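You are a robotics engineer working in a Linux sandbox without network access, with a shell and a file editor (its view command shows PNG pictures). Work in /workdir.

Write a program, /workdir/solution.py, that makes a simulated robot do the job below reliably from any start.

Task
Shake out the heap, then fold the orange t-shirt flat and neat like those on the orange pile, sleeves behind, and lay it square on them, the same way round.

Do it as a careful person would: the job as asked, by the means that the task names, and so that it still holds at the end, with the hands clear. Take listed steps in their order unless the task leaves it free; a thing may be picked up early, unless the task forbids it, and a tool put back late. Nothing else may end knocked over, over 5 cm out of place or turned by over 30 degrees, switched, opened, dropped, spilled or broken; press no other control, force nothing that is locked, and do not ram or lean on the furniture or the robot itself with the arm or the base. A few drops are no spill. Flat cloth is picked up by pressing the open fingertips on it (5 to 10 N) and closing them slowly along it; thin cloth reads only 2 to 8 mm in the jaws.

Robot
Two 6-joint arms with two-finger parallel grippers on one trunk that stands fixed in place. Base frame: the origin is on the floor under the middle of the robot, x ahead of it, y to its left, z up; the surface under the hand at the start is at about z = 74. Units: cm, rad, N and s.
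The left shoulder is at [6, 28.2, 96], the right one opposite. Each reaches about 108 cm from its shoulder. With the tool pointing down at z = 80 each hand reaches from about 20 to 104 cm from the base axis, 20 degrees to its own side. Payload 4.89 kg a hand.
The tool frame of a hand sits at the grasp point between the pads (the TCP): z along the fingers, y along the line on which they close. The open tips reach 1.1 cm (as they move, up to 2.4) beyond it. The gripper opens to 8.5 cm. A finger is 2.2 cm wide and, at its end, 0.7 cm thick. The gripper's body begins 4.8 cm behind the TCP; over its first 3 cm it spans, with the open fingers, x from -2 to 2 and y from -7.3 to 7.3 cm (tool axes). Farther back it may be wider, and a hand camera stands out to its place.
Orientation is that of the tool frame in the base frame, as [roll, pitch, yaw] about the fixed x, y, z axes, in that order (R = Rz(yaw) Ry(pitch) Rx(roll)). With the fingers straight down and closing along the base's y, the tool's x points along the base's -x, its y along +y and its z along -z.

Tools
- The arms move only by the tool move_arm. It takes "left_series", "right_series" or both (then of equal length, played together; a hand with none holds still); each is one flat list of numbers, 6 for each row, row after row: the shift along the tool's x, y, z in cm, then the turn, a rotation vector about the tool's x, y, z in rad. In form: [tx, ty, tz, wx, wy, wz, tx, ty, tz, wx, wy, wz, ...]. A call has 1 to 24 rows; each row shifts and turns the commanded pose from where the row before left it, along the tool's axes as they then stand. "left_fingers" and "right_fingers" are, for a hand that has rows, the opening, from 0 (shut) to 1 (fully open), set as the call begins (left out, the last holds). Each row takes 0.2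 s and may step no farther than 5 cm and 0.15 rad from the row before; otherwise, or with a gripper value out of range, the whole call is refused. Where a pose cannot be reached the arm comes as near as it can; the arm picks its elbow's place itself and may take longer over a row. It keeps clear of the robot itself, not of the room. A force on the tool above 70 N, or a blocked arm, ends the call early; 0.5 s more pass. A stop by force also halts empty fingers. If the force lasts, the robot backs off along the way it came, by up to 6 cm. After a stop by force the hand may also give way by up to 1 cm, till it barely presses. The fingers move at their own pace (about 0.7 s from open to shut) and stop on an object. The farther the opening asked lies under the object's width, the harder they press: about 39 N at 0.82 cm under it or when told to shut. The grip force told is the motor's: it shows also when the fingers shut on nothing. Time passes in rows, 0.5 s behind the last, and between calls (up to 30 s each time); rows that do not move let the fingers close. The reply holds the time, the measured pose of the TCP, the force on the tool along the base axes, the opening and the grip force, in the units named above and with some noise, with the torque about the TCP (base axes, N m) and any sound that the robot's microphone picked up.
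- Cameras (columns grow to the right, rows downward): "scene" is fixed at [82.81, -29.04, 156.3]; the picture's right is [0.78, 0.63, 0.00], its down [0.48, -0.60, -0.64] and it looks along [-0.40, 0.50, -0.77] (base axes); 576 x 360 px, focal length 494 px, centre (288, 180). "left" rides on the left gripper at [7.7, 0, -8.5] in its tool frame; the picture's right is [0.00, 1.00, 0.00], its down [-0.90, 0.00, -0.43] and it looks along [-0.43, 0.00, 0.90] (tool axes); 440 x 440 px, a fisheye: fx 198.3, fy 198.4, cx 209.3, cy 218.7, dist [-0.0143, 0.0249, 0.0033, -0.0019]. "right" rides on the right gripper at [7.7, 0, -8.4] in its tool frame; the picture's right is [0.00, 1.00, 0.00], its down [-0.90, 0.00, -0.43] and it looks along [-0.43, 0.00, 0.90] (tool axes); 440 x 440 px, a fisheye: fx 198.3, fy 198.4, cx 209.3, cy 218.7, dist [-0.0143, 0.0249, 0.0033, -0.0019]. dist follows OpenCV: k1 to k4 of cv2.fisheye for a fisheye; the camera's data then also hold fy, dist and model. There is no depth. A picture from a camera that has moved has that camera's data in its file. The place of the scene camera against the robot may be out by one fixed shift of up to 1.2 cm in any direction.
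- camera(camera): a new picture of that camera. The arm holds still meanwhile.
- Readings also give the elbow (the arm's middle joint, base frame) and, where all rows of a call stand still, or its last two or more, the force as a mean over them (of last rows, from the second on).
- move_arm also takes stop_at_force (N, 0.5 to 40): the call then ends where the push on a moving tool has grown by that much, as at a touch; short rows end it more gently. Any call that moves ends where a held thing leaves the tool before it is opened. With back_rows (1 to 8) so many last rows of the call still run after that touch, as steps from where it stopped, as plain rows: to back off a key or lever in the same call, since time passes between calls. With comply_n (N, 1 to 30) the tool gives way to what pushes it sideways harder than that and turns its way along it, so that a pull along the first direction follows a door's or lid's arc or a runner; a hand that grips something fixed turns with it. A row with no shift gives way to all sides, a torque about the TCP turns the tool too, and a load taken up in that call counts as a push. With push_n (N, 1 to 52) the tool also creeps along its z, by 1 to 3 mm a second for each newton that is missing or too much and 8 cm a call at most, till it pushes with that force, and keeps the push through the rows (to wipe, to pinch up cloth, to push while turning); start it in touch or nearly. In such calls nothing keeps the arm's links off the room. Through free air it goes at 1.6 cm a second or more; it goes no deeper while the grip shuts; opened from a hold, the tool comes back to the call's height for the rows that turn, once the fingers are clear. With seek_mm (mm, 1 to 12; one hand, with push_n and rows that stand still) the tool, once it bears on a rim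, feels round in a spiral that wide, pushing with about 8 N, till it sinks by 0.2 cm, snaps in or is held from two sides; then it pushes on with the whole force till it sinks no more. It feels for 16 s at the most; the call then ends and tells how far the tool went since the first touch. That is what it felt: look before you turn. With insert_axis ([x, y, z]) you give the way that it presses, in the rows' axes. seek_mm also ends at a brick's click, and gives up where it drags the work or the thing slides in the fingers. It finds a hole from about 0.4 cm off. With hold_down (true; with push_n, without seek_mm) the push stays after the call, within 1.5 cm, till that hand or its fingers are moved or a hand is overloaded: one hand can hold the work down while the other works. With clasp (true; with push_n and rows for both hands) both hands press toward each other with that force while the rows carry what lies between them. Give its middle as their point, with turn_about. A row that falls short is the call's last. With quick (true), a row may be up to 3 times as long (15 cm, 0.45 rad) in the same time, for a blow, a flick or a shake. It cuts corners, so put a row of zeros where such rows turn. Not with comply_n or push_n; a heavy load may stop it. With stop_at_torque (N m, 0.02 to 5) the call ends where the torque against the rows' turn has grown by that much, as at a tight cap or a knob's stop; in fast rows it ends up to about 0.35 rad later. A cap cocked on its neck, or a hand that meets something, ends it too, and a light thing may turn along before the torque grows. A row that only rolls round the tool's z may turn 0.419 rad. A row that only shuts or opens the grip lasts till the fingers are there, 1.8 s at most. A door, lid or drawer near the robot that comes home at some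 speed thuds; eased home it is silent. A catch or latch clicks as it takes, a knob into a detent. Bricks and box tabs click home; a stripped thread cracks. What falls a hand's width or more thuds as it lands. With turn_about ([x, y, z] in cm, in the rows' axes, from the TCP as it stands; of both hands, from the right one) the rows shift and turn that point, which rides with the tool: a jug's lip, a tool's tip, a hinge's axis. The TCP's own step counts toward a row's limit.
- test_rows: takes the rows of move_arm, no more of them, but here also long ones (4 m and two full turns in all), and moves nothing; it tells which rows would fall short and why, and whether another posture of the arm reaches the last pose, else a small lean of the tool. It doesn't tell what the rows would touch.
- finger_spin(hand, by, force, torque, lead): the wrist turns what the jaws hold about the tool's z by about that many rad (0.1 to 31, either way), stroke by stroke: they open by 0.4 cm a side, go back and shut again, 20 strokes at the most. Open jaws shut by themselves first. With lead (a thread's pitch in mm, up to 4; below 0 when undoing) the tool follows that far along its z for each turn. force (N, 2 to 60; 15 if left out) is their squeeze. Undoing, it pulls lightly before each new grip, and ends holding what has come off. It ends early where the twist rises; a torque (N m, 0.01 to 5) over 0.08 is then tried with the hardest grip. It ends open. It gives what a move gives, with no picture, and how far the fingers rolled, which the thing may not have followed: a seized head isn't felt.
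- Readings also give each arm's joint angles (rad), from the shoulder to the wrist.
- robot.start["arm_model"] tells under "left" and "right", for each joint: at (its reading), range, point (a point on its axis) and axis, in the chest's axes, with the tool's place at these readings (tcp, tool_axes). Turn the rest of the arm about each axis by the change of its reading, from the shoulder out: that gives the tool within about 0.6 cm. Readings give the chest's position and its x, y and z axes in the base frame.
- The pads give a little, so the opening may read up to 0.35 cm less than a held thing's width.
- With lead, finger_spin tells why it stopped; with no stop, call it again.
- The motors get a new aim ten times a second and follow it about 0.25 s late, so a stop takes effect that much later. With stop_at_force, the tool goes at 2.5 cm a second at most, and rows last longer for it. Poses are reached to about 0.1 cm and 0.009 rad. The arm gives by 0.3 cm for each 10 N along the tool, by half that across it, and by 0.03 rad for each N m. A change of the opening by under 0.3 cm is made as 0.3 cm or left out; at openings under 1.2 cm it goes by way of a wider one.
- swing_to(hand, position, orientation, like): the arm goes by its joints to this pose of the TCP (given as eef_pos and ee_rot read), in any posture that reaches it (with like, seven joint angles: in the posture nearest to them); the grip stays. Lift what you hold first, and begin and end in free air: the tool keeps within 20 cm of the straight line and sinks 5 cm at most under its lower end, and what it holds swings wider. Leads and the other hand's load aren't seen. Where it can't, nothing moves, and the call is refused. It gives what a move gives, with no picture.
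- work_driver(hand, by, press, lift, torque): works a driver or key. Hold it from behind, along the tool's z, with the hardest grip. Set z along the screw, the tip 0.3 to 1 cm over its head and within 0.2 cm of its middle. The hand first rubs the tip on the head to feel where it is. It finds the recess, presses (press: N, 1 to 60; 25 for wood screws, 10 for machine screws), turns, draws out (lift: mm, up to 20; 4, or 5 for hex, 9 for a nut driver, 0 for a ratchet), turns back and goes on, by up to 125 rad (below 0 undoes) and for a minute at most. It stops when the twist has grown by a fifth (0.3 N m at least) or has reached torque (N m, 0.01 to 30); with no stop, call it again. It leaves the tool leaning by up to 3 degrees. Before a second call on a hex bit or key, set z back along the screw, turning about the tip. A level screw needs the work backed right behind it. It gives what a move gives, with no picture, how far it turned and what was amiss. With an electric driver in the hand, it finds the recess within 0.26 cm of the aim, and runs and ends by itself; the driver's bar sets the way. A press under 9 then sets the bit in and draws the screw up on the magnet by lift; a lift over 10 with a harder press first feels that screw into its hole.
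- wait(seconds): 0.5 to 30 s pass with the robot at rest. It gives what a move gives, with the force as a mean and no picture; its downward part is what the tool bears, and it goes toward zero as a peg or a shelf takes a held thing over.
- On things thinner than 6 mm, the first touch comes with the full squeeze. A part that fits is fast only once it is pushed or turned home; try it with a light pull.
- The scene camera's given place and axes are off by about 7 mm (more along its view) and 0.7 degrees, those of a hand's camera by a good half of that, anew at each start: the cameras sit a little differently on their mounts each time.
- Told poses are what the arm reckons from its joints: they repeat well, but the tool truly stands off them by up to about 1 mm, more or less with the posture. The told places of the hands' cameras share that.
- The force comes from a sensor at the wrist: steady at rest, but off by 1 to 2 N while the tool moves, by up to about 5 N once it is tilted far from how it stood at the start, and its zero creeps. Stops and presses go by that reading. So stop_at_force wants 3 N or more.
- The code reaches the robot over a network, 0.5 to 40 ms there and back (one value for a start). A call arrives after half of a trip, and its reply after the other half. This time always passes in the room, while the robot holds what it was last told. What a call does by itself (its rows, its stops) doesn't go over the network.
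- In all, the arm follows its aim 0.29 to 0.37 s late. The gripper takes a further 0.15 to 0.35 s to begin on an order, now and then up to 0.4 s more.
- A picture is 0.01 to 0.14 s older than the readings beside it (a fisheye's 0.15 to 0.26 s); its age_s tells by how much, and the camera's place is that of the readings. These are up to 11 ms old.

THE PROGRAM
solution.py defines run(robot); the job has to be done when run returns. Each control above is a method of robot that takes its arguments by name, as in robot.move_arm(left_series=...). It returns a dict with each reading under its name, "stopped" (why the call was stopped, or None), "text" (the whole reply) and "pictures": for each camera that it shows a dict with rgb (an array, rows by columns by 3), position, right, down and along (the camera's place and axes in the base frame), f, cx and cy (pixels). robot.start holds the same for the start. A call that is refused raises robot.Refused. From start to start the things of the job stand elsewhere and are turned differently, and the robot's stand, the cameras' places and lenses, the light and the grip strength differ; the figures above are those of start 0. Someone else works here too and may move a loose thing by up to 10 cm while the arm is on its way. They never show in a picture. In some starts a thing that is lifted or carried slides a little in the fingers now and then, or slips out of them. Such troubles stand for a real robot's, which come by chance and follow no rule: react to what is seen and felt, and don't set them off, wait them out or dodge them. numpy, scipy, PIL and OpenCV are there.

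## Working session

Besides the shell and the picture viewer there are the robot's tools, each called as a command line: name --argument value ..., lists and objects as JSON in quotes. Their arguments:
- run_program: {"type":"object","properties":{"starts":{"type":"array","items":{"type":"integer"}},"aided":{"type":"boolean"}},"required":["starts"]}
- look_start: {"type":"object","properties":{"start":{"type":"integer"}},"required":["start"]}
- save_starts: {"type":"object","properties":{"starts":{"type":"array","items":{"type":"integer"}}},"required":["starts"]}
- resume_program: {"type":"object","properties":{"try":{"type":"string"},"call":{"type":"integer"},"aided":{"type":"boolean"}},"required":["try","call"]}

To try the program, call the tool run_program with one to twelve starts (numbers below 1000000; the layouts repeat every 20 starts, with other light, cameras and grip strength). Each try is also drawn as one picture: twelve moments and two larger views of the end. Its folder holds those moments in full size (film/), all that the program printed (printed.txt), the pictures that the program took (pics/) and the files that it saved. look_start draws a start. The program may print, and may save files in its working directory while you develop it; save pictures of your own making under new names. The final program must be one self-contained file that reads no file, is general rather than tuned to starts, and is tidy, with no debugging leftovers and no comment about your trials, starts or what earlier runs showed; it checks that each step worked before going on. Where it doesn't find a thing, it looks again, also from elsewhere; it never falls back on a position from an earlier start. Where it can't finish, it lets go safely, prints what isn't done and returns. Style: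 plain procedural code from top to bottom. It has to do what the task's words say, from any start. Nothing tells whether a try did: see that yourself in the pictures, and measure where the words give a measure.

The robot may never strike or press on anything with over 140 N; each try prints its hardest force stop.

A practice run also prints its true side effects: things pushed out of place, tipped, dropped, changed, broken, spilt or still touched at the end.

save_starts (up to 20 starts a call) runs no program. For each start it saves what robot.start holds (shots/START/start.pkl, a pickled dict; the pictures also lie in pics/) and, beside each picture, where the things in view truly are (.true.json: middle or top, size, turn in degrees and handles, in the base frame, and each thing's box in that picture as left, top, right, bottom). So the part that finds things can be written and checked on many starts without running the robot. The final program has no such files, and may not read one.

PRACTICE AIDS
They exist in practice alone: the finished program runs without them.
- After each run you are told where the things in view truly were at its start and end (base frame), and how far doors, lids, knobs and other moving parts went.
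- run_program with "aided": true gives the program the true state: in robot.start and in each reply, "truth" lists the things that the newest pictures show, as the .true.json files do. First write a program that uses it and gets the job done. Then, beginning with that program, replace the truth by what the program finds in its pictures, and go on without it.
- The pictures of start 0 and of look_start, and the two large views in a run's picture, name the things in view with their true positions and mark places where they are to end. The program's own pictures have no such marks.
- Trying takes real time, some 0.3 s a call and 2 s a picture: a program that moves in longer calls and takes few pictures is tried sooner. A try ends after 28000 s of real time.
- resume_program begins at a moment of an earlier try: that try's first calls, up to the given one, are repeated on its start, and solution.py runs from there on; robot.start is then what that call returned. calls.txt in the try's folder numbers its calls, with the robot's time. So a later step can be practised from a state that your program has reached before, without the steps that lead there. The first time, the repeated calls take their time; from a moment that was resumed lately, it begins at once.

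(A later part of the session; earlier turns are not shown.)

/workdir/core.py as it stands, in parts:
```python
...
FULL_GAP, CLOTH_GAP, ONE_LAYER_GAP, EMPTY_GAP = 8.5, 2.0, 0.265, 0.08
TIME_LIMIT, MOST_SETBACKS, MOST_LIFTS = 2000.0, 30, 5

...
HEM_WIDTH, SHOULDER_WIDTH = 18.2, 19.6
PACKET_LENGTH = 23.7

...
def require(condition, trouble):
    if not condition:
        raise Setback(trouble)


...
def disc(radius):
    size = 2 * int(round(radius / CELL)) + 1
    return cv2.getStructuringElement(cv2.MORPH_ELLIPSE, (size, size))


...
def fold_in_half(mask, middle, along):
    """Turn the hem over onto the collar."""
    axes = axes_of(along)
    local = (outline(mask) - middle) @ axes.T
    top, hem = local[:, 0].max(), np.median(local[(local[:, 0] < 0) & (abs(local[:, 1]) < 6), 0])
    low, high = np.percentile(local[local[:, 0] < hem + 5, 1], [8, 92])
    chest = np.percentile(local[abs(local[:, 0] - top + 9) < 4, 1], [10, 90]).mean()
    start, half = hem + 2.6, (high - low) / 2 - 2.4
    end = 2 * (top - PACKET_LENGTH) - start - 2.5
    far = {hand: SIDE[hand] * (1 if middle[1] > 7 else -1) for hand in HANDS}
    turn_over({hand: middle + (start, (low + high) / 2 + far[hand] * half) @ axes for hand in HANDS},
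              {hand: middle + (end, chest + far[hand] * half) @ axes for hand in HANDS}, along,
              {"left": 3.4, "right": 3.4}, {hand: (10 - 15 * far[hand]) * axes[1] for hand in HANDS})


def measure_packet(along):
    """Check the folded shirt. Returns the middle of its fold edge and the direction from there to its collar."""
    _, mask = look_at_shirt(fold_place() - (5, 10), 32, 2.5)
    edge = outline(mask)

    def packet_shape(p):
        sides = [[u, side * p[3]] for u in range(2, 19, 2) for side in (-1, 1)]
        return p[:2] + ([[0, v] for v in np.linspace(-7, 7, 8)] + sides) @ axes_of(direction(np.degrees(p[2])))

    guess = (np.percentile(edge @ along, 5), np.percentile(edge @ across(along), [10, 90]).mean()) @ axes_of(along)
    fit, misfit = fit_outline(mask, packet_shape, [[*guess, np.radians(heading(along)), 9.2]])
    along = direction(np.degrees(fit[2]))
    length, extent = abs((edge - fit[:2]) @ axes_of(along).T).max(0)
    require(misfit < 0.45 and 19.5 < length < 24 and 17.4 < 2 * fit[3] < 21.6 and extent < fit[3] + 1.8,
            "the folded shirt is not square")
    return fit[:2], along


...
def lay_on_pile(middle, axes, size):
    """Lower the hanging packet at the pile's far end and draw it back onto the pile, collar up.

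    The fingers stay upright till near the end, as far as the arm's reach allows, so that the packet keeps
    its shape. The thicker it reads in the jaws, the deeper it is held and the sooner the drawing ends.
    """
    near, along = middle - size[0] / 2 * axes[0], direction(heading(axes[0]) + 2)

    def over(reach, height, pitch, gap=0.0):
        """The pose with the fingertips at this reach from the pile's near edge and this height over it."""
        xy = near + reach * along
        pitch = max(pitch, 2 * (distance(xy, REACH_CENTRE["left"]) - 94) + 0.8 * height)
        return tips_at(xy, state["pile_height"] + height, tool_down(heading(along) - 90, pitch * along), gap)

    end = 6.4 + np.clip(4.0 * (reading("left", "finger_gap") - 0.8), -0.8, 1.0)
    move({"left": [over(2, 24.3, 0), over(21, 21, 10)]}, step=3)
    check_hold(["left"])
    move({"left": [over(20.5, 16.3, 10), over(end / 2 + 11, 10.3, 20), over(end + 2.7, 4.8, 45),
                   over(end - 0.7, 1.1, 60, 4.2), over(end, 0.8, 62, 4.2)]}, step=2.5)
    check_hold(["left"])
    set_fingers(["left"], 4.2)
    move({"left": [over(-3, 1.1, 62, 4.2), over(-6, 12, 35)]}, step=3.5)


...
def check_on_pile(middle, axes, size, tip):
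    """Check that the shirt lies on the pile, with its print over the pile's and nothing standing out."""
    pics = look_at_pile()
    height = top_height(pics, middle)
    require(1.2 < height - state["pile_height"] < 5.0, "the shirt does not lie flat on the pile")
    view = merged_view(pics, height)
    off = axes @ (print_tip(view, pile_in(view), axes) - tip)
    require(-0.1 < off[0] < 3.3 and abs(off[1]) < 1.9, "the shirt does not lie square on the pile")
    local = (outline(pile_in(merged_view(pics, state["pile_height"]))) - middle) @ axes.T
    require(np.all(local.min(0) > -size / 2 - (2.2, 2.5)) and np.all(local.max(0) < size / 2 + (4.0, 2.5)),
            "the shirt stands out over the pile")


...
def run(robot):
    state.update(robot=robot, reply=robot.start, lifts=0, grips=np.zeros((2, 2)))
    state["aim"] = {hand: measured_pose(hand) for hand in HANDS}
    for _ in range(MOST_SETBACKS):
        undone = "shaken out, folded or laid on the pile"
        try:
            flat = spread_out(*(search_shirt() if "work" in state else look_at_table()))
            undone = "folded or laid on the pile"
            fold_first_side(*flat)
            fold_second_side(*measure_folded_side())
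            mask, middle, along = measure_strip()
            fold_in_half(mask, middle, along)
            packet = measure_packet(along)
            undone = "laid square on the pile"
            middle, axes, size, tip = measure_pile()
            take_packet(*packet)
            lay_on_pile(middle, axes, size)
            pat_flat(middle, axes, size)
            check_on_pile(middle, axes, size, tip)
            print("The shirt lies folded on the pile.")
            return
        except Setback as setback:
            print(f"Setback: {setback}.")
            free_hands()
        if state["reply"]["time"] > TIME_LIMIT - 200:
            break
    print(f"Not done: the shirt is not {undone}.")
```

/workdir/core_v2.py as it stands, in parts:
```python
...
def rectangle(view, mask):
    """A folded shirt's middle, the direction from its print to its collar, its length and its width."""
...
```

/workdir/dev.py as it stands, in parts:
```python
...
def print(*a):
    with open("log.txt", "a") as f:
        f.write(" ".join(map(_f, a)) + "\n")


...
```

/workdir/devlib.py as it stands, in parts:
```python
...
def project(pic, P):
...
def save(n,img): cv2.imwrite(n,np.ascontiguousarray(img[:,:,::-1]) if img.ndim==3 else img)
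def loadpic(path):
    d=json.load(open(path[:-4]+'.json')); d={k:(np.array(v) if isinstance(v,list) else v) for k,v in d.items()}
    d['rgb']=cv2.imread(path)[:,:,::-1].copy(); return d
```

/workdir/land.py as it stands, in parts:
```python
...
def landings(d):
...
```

View /workdir/viz/r.png

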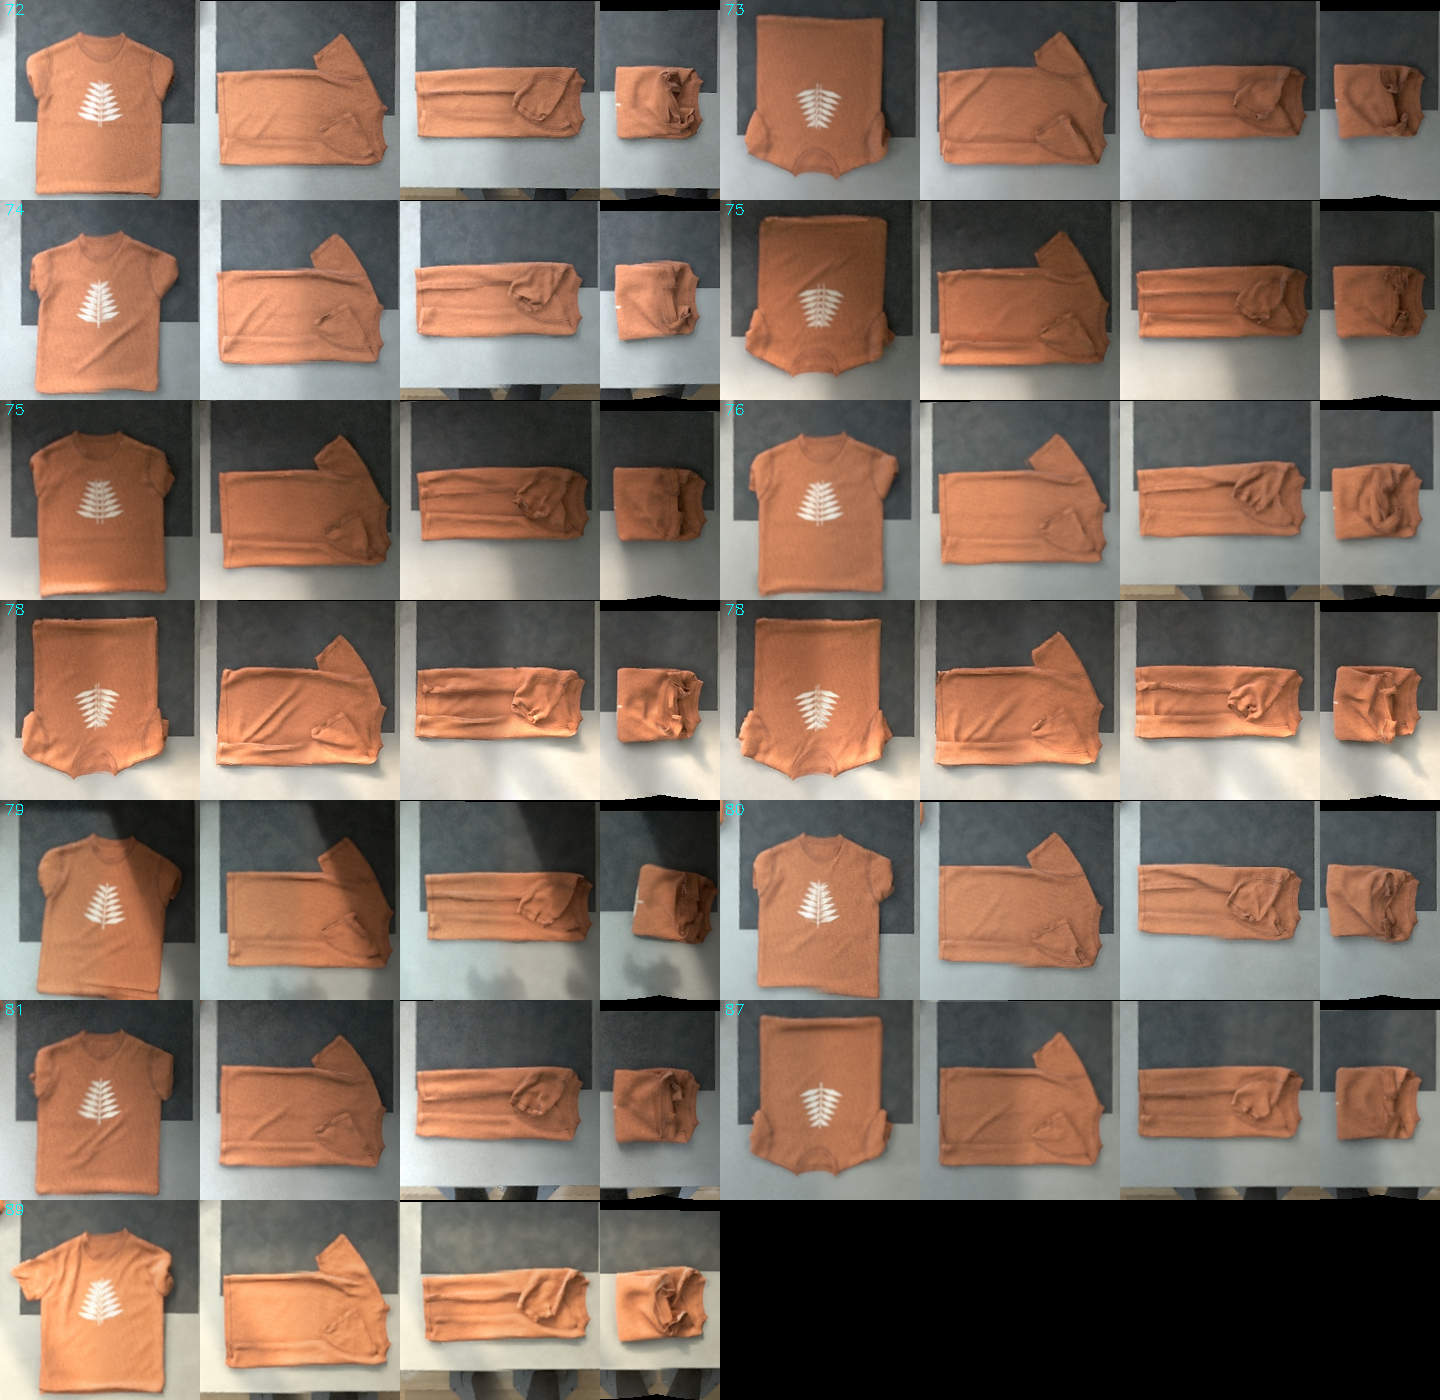

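```bash
cd /workdir && cat > t22.py <<'E'
import sys,glob,re,cv2,numpy as np
from devlib import *
from land import landings
rows=[]
for d in sys.argv[1:]:
    L=landings(d)[-1]; A,c=L['A'],L['c']
    P=[loadpic(f) for f in sorted(glob.glob(d+'/pics/*_left.png'))]
    P=[p for p in P if p['position'][0]>55 and abs(p['position'][1]-c[1])<10 and 108<p['position'][2]<119 and p['along'][0]>0.5]
    ims=[]
    for p,z in ((P[-4],77.8),(P[-3],77.8),(P[-2],80.5),(P[-1],80.5)):
        g=np.linspace(15,-15,390); U,V=np.meshgrid(g,g[20:-20],indexing='ij'); xy=c+U[...,None]*A[0]+V[...,None]*A[1]
        uv=project(p,np.dstack([xy,np.full(U.shape,z)])).astype(np.float32); im=cv2.remap(p['rgb'],uv[...,0],uv[...,1],cv2.INTER_CUBIC)
        cv2.rectangle(im,(int(175-9.45*13),int(195-11.45*13)),(int(175+9.45*13),int(195+11.45*13)),(0,255,255),1); ims.append(im)
    rows.append(np.hstack(ims))
save('viz/z.png',np.vstack(rows))
E
python3 t22.py runs/043_start{72,81,89}
```

```text
(no output)
```

View /workdir/viz/z.png

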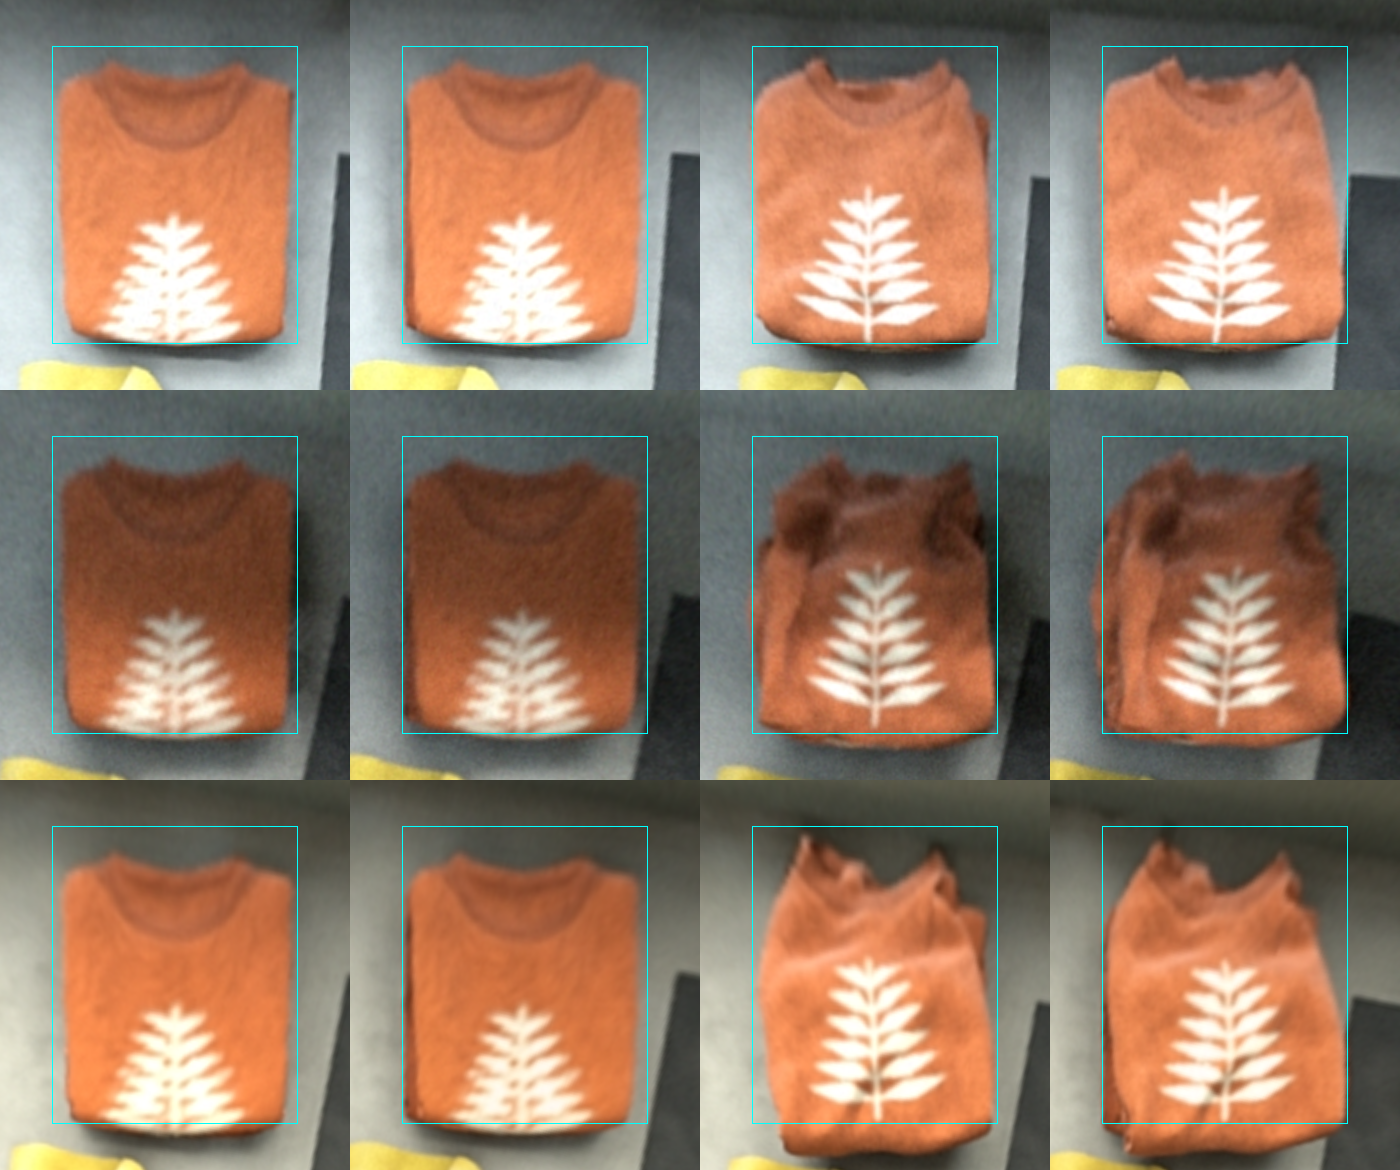

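```bash
cd /workdir && cat > t23.py <<'E'
import sys,glob,re,cv2,pickle,numpy as np
from devlib import loadpic,save
from land import landings
import core
out=[]
for d in sorted(glob.glob('runs/03[78]_start*')+glob.glob('runs/04[2-9]_start*')):
    try: Ls=landings(d)
    except Exception as e: continue
    if not Ls: continue
    fs=sorted(glob.glob(d+'/pics/*.png')); P=[(f,loadpic(f)) for f in fs if 'left' in f]
    tops=[i for i,(f,p) in enumerate(P) if p['along'][0]<-0.2 and p['position'][2]<116 and p['position'][0]>70]
    if len(tops)!=len(Ls): print('skip',d,len(tops),len(Ls)); continue
    for L,i in zip(Ls,tops):
        out.append(dict(name=d[5:8]+'_'+d.split('start')[-1]+'#%d'%L['i'],L=L,top=P[i][1],after=[P[i-2][1],P[i-1][1]],before=[P[i-4][1],P[i-3][1]]))
pickle.dump(out,open('landed.pkl','wb')); print(len(out))
for o in out: print(o['name'],o['L']['pk'],o['L']['gap'],o['L']['off'],end=' | ')
E
python3 t23.py
```

```text
53
037_60#1 22.54 0.8 [1.63, 0.0] | 037_61#1 22.68 0.73 [3.75, 0.64] | 037_61#2 22.36 0.68 [2.89, 0.39] | 037_62#1 21.99 0.7 [2.87, -0.03] | 037_62#2 21.81 0.78 [1.83, 0.65] | 037_63#1 21.77 0.96 [-0.43, 0.17] | 037_63#2 21.8 0.93 [0.43, -0.2] | 037_64#1 21.46 0.72 [1.38, -1.0] | 037_65#1 21.72 0.96 [0.74, -0.29] | 037_66#1 20.63 1.0 [-0.75, 1.0] | 037_66#2 21.14 1.0 [-0.05, -0.25] | 037_67#1 22.0 0.84 [1.29, -0.18] | 037_68#1 22.31 0.83 [2.25, 0.49] | 037_69#1 21.95 0.71 [1.11, 0.04] | 037_70#1 21.85 0.8 [0.82, -0.27] | 037_71#1 21.64 1.01 [-1.24, 0.25] | 037_71#2 22.13 0.61 [2.5, -0.5] | 038_1#1 21.58 0.88 [-0.1, 0.88] | 038_2#1 21.55 0.75 [1.27, 0.9] | 038_20#1 22.21 0.71 [1.25, -0.25] | 038_21#1 22.43 0.8 [1.37, 0.3] | 038_22#1 21.54 0.76 [1.57, 1.17] | 038_26#1 21.62 0.72 [2.0, 0.25] | 038_28#1 21.61 0.64 [0.93, -0.4] | 038_29#1 21.82 0.71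 [1.23, 0.47] | 038_6#1 21.6 0.65 [1.0, 1.25] | 038_8#1 20.24 0.87 [-0.65, 0.75] | 038_9#1 20.82 0.83 [0.4, 1.29] | 042_0#1 21.87 0.85 [2.0, 0.5] | 042_1#1 21.39 0.77 [1.16, 0.35] | 042_2#1 21.74 0.83 [2.49, -0.59] | 042_41#1 21.39 0.78 [3.96, 0.46] | 042_42#1 21.26 0.83 [-0.37, 0.96] | 042_46#1 21.9 0.75 [2.25, 0.5] | 042_48#1 22.31 0.61 [3.59, -0.64] | 042_49#1 21.02 0.76 [2.31, 0.74] | 042_6#1 21.59 0.79 [2.0, 1.0] | 042_8#1 20.97 0.87 [0.38, 0.81] | 042_9#1 21.14 0.91 [1.93, 1.4] | 043_72#1 21.35 0.84 [1.72, 0.12] | 043_73#1 21.93 0.84 [1.72, -1.07] | 043_74#1 21.37 0.8 [1.18, 1.27] | 043_75#1 22.2 0.43 [4.47, -1.34] | 043_75#2 22.16 0.81 [2.63, 0.35] | 043_76#1 21.83 0.88 [1.97, 0.58] | 043_77#1 21.54 0.92 [2.13, -0.33] | 043_78#1 21.36 0.88 [-0.63, -0.07] | 043_78#2 21.19 0.92 [0.77, -0.88] | 043_79#1 20.76 0.82 [0.23, -0.67] | 043_80#1 23.12 0.76 [4.5, 0.25] | 043_81#1 22.11 0.76 [3.04, -0.28] | 043_87#1 21.69 0.83 [1.51, -0.97] | 043_89#1 22.31 0.68 [2.65, 0.0] | 
```

```bash
cd /workdir && cat > t24.py <<'E'
import pickle,cv2,numpy as np,core
from devlib import save
D=pickle.load(open('landed.pkl','rb'))
def warp(p,c,A,z,res=0.125):
    u=np.arange(13,-13,-res); v=np.arange(11.5,-11.5,-res); U,V=np.meshgrid(u,v,indexing='ij'); xy=c+U[...,None]*A[0]+V[...,None]*A[1]
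    uv=core.project(p,np.dstack([xy,np.full(U.shape,z)]))[0]
    return cv2.remap(p['rgb'],uv,None,cv2.INTER_CUBIC),U,V
def rough(p,c,A,z):
    im,U,V=warp(p,c,A,z,0.25); im=im.astype(np.float32)+2
    r=np.log(im[...,0]); red=np.log(im[...,0]/im[...,1])
    m=(red>0.3)
    m=cv2.erode(m.astype(np.uint8),core.disc(0.75)).astype(np.float32)
    def bl(s): return cv2.GaussianBlur(r*m,(0,0),s/0.25)/(cv2.GaussianBlur(m,(0,0),s/0.25)+1e-6)
    d=bl(0.4)-bl(1.2)
    reg=(m>0)&(U<6)&(U>-8)&(abs(V)<7.5)
    return 100*np.sqrt((d[reg]**2).mean())
R=[]
for o in D:
    L=o['L']; c=L['c']+L['meas']@L['A']
    o['r']=np.mean([rough(p,c,L['A'],80.8) for p in o['after']]); o['r0']=np.mean([rough(p,c,L['A'],77.8) for p in o['before']])
ims=[]
for o in sorted(D,key=lambda o:o['r']):
    L=o['L']; im=warp(o['top'],L['c'],L['A'],80.,0.155)[0]; im=(255*(im/255.)**0.75).astype(np.uint8)
    cv2.putText(im,o['name'],(2,10),0,0.38,(0,255,255),1); cv2.putText(im,'%.1f/%.1f %.1f %.2f'%(o['r'],o['r0'],L['pk'],L['gap']),(2,im.shape[0]-3),0,0.38,(0,0,255),1); ims.append(im)
n=10
while len(ims)%n: ims.append(ims[0]*0)
save('viz/z.png',np.vstack([np.hstack(ims[i:i+n]) for i in range(0,len(ims),n)]))
E
python3 t24.py
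```

```text
(no output)
```

View /workdir/viz/z.png

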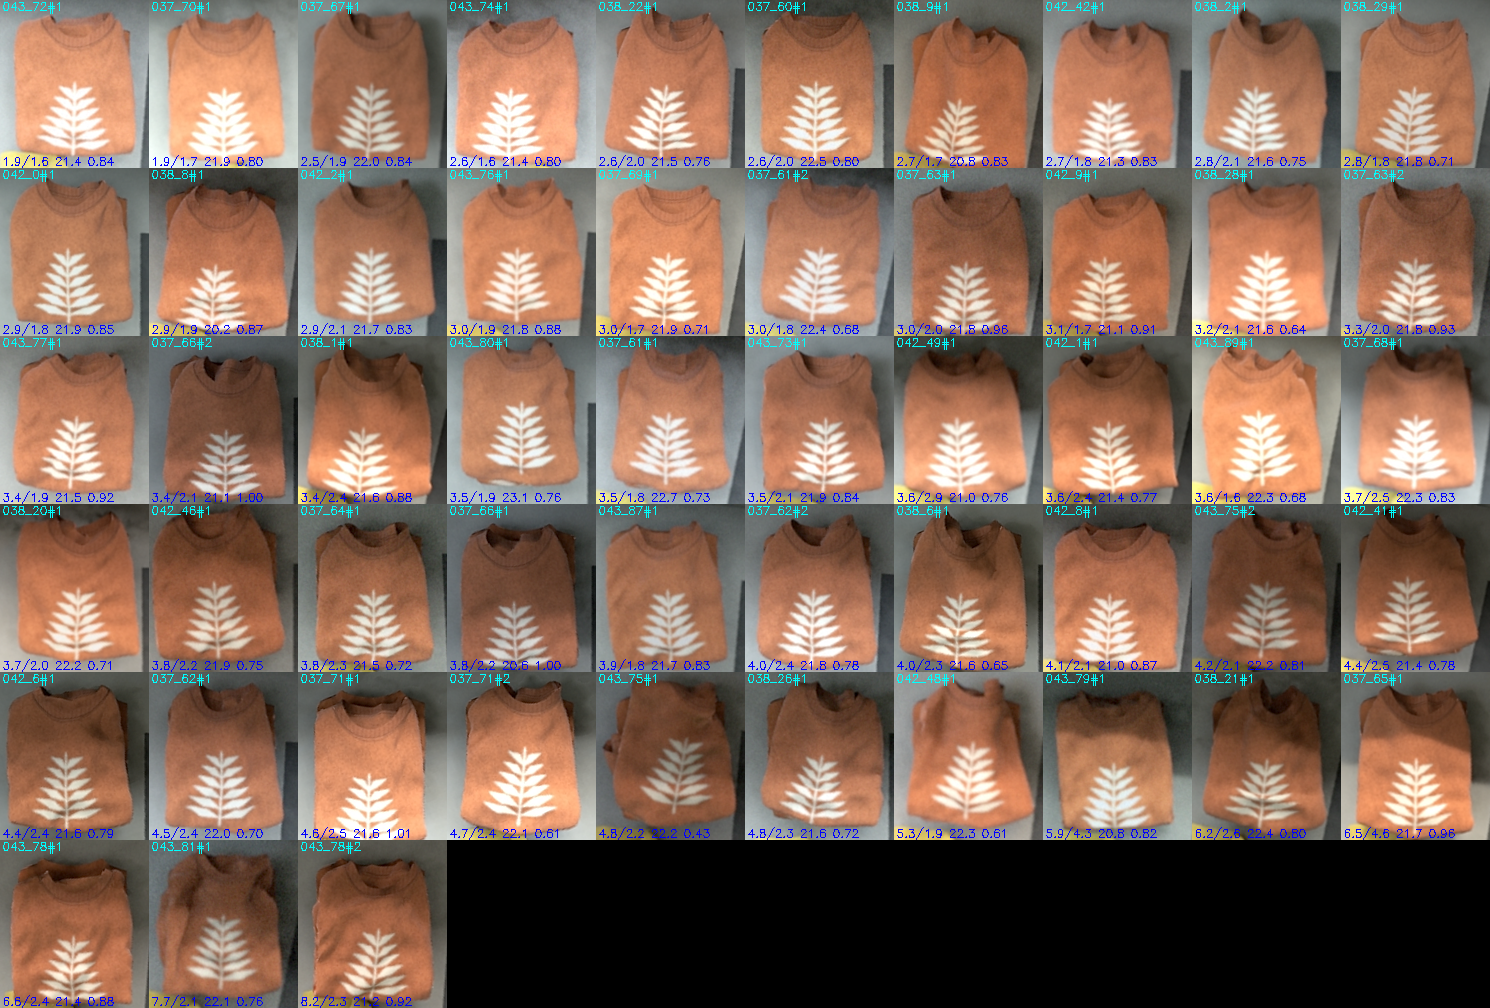

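```bash
cd /workdir && python3 - <<'E'
s=open('core.py').read()
def rep(a,b):
    global s
    assert s.count(a)==1,(a,s.count(a))
    s=s.replace(a,b)
rep("PACKET_LENGTH = 23.7","PACKET_LENGTH = 21.2")
rep('''    start, half = hem + 2.6, (high - low) / 2 - 2.4
    end = 2 * (top - PACKET_LENGTH) - start - 2.5
''','''    start, half, roundness = hem + 2.6, (high - low) / 2 - 2.4, 6.3
    end = 2 * (top - PACKET_LENGTH) - start - roundness
''')
rep('''    require(misfit < 0.45 and 19.5 < length < 24 and 17.4 < 2 * fit[3] < 21.6 and extent < fit[3] + 1.8,
            "the folded shirt is not square")
''','''    require(misfit < 0.45 and extent < fit[3] + 1.8, "the folded shirt is not square")
    require(abs(length - PACKET_LENGTH) < 0.9 and 17.4 < 2 * fit[3] < 21.6, "the folded shirt is not the pile's size")
''')
rep("end = 6.4 + np.clip","end = 6.6 + np.clip")
rep("require(-0.1 < off[0] < 3.3 and","require(0 < off[0] < 2.6 and")
rep("TIME_LIMIT, MOST_SETBACKS, MOST_LIFTS = 2000.0, 30, 5","TIME_LIMIT, MOST_SETBACKS, MOST_LIFTS = 2400.0, 30, 5")
rep("TIME_LIMIT - 200","TIME_LIMIT - 400")
open('core.py','w').write(s)
E
awk 'length>120{print FILENAME": "FNR": "length}' core.py; python3 - <<'E'
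import ast,re
s=open('/workdir/core.py').read(); t=ast.parse(s)
names=[n.name for n in t.body if isinstance(n,(ast.FunctionDef,ast.ClassDef))]+[x.id for n in t.body if isinstance(n,ast.Assign) for tg in n.targets for x in ast.walk(tg) if isinstance(x,ast.Name)]
print([n for n in names if len(re.findall(r'\b'+n+r'\b',s))<2])
E
cp core.py solution.py; python3 -c "import solution"
```

```text
['run']
```

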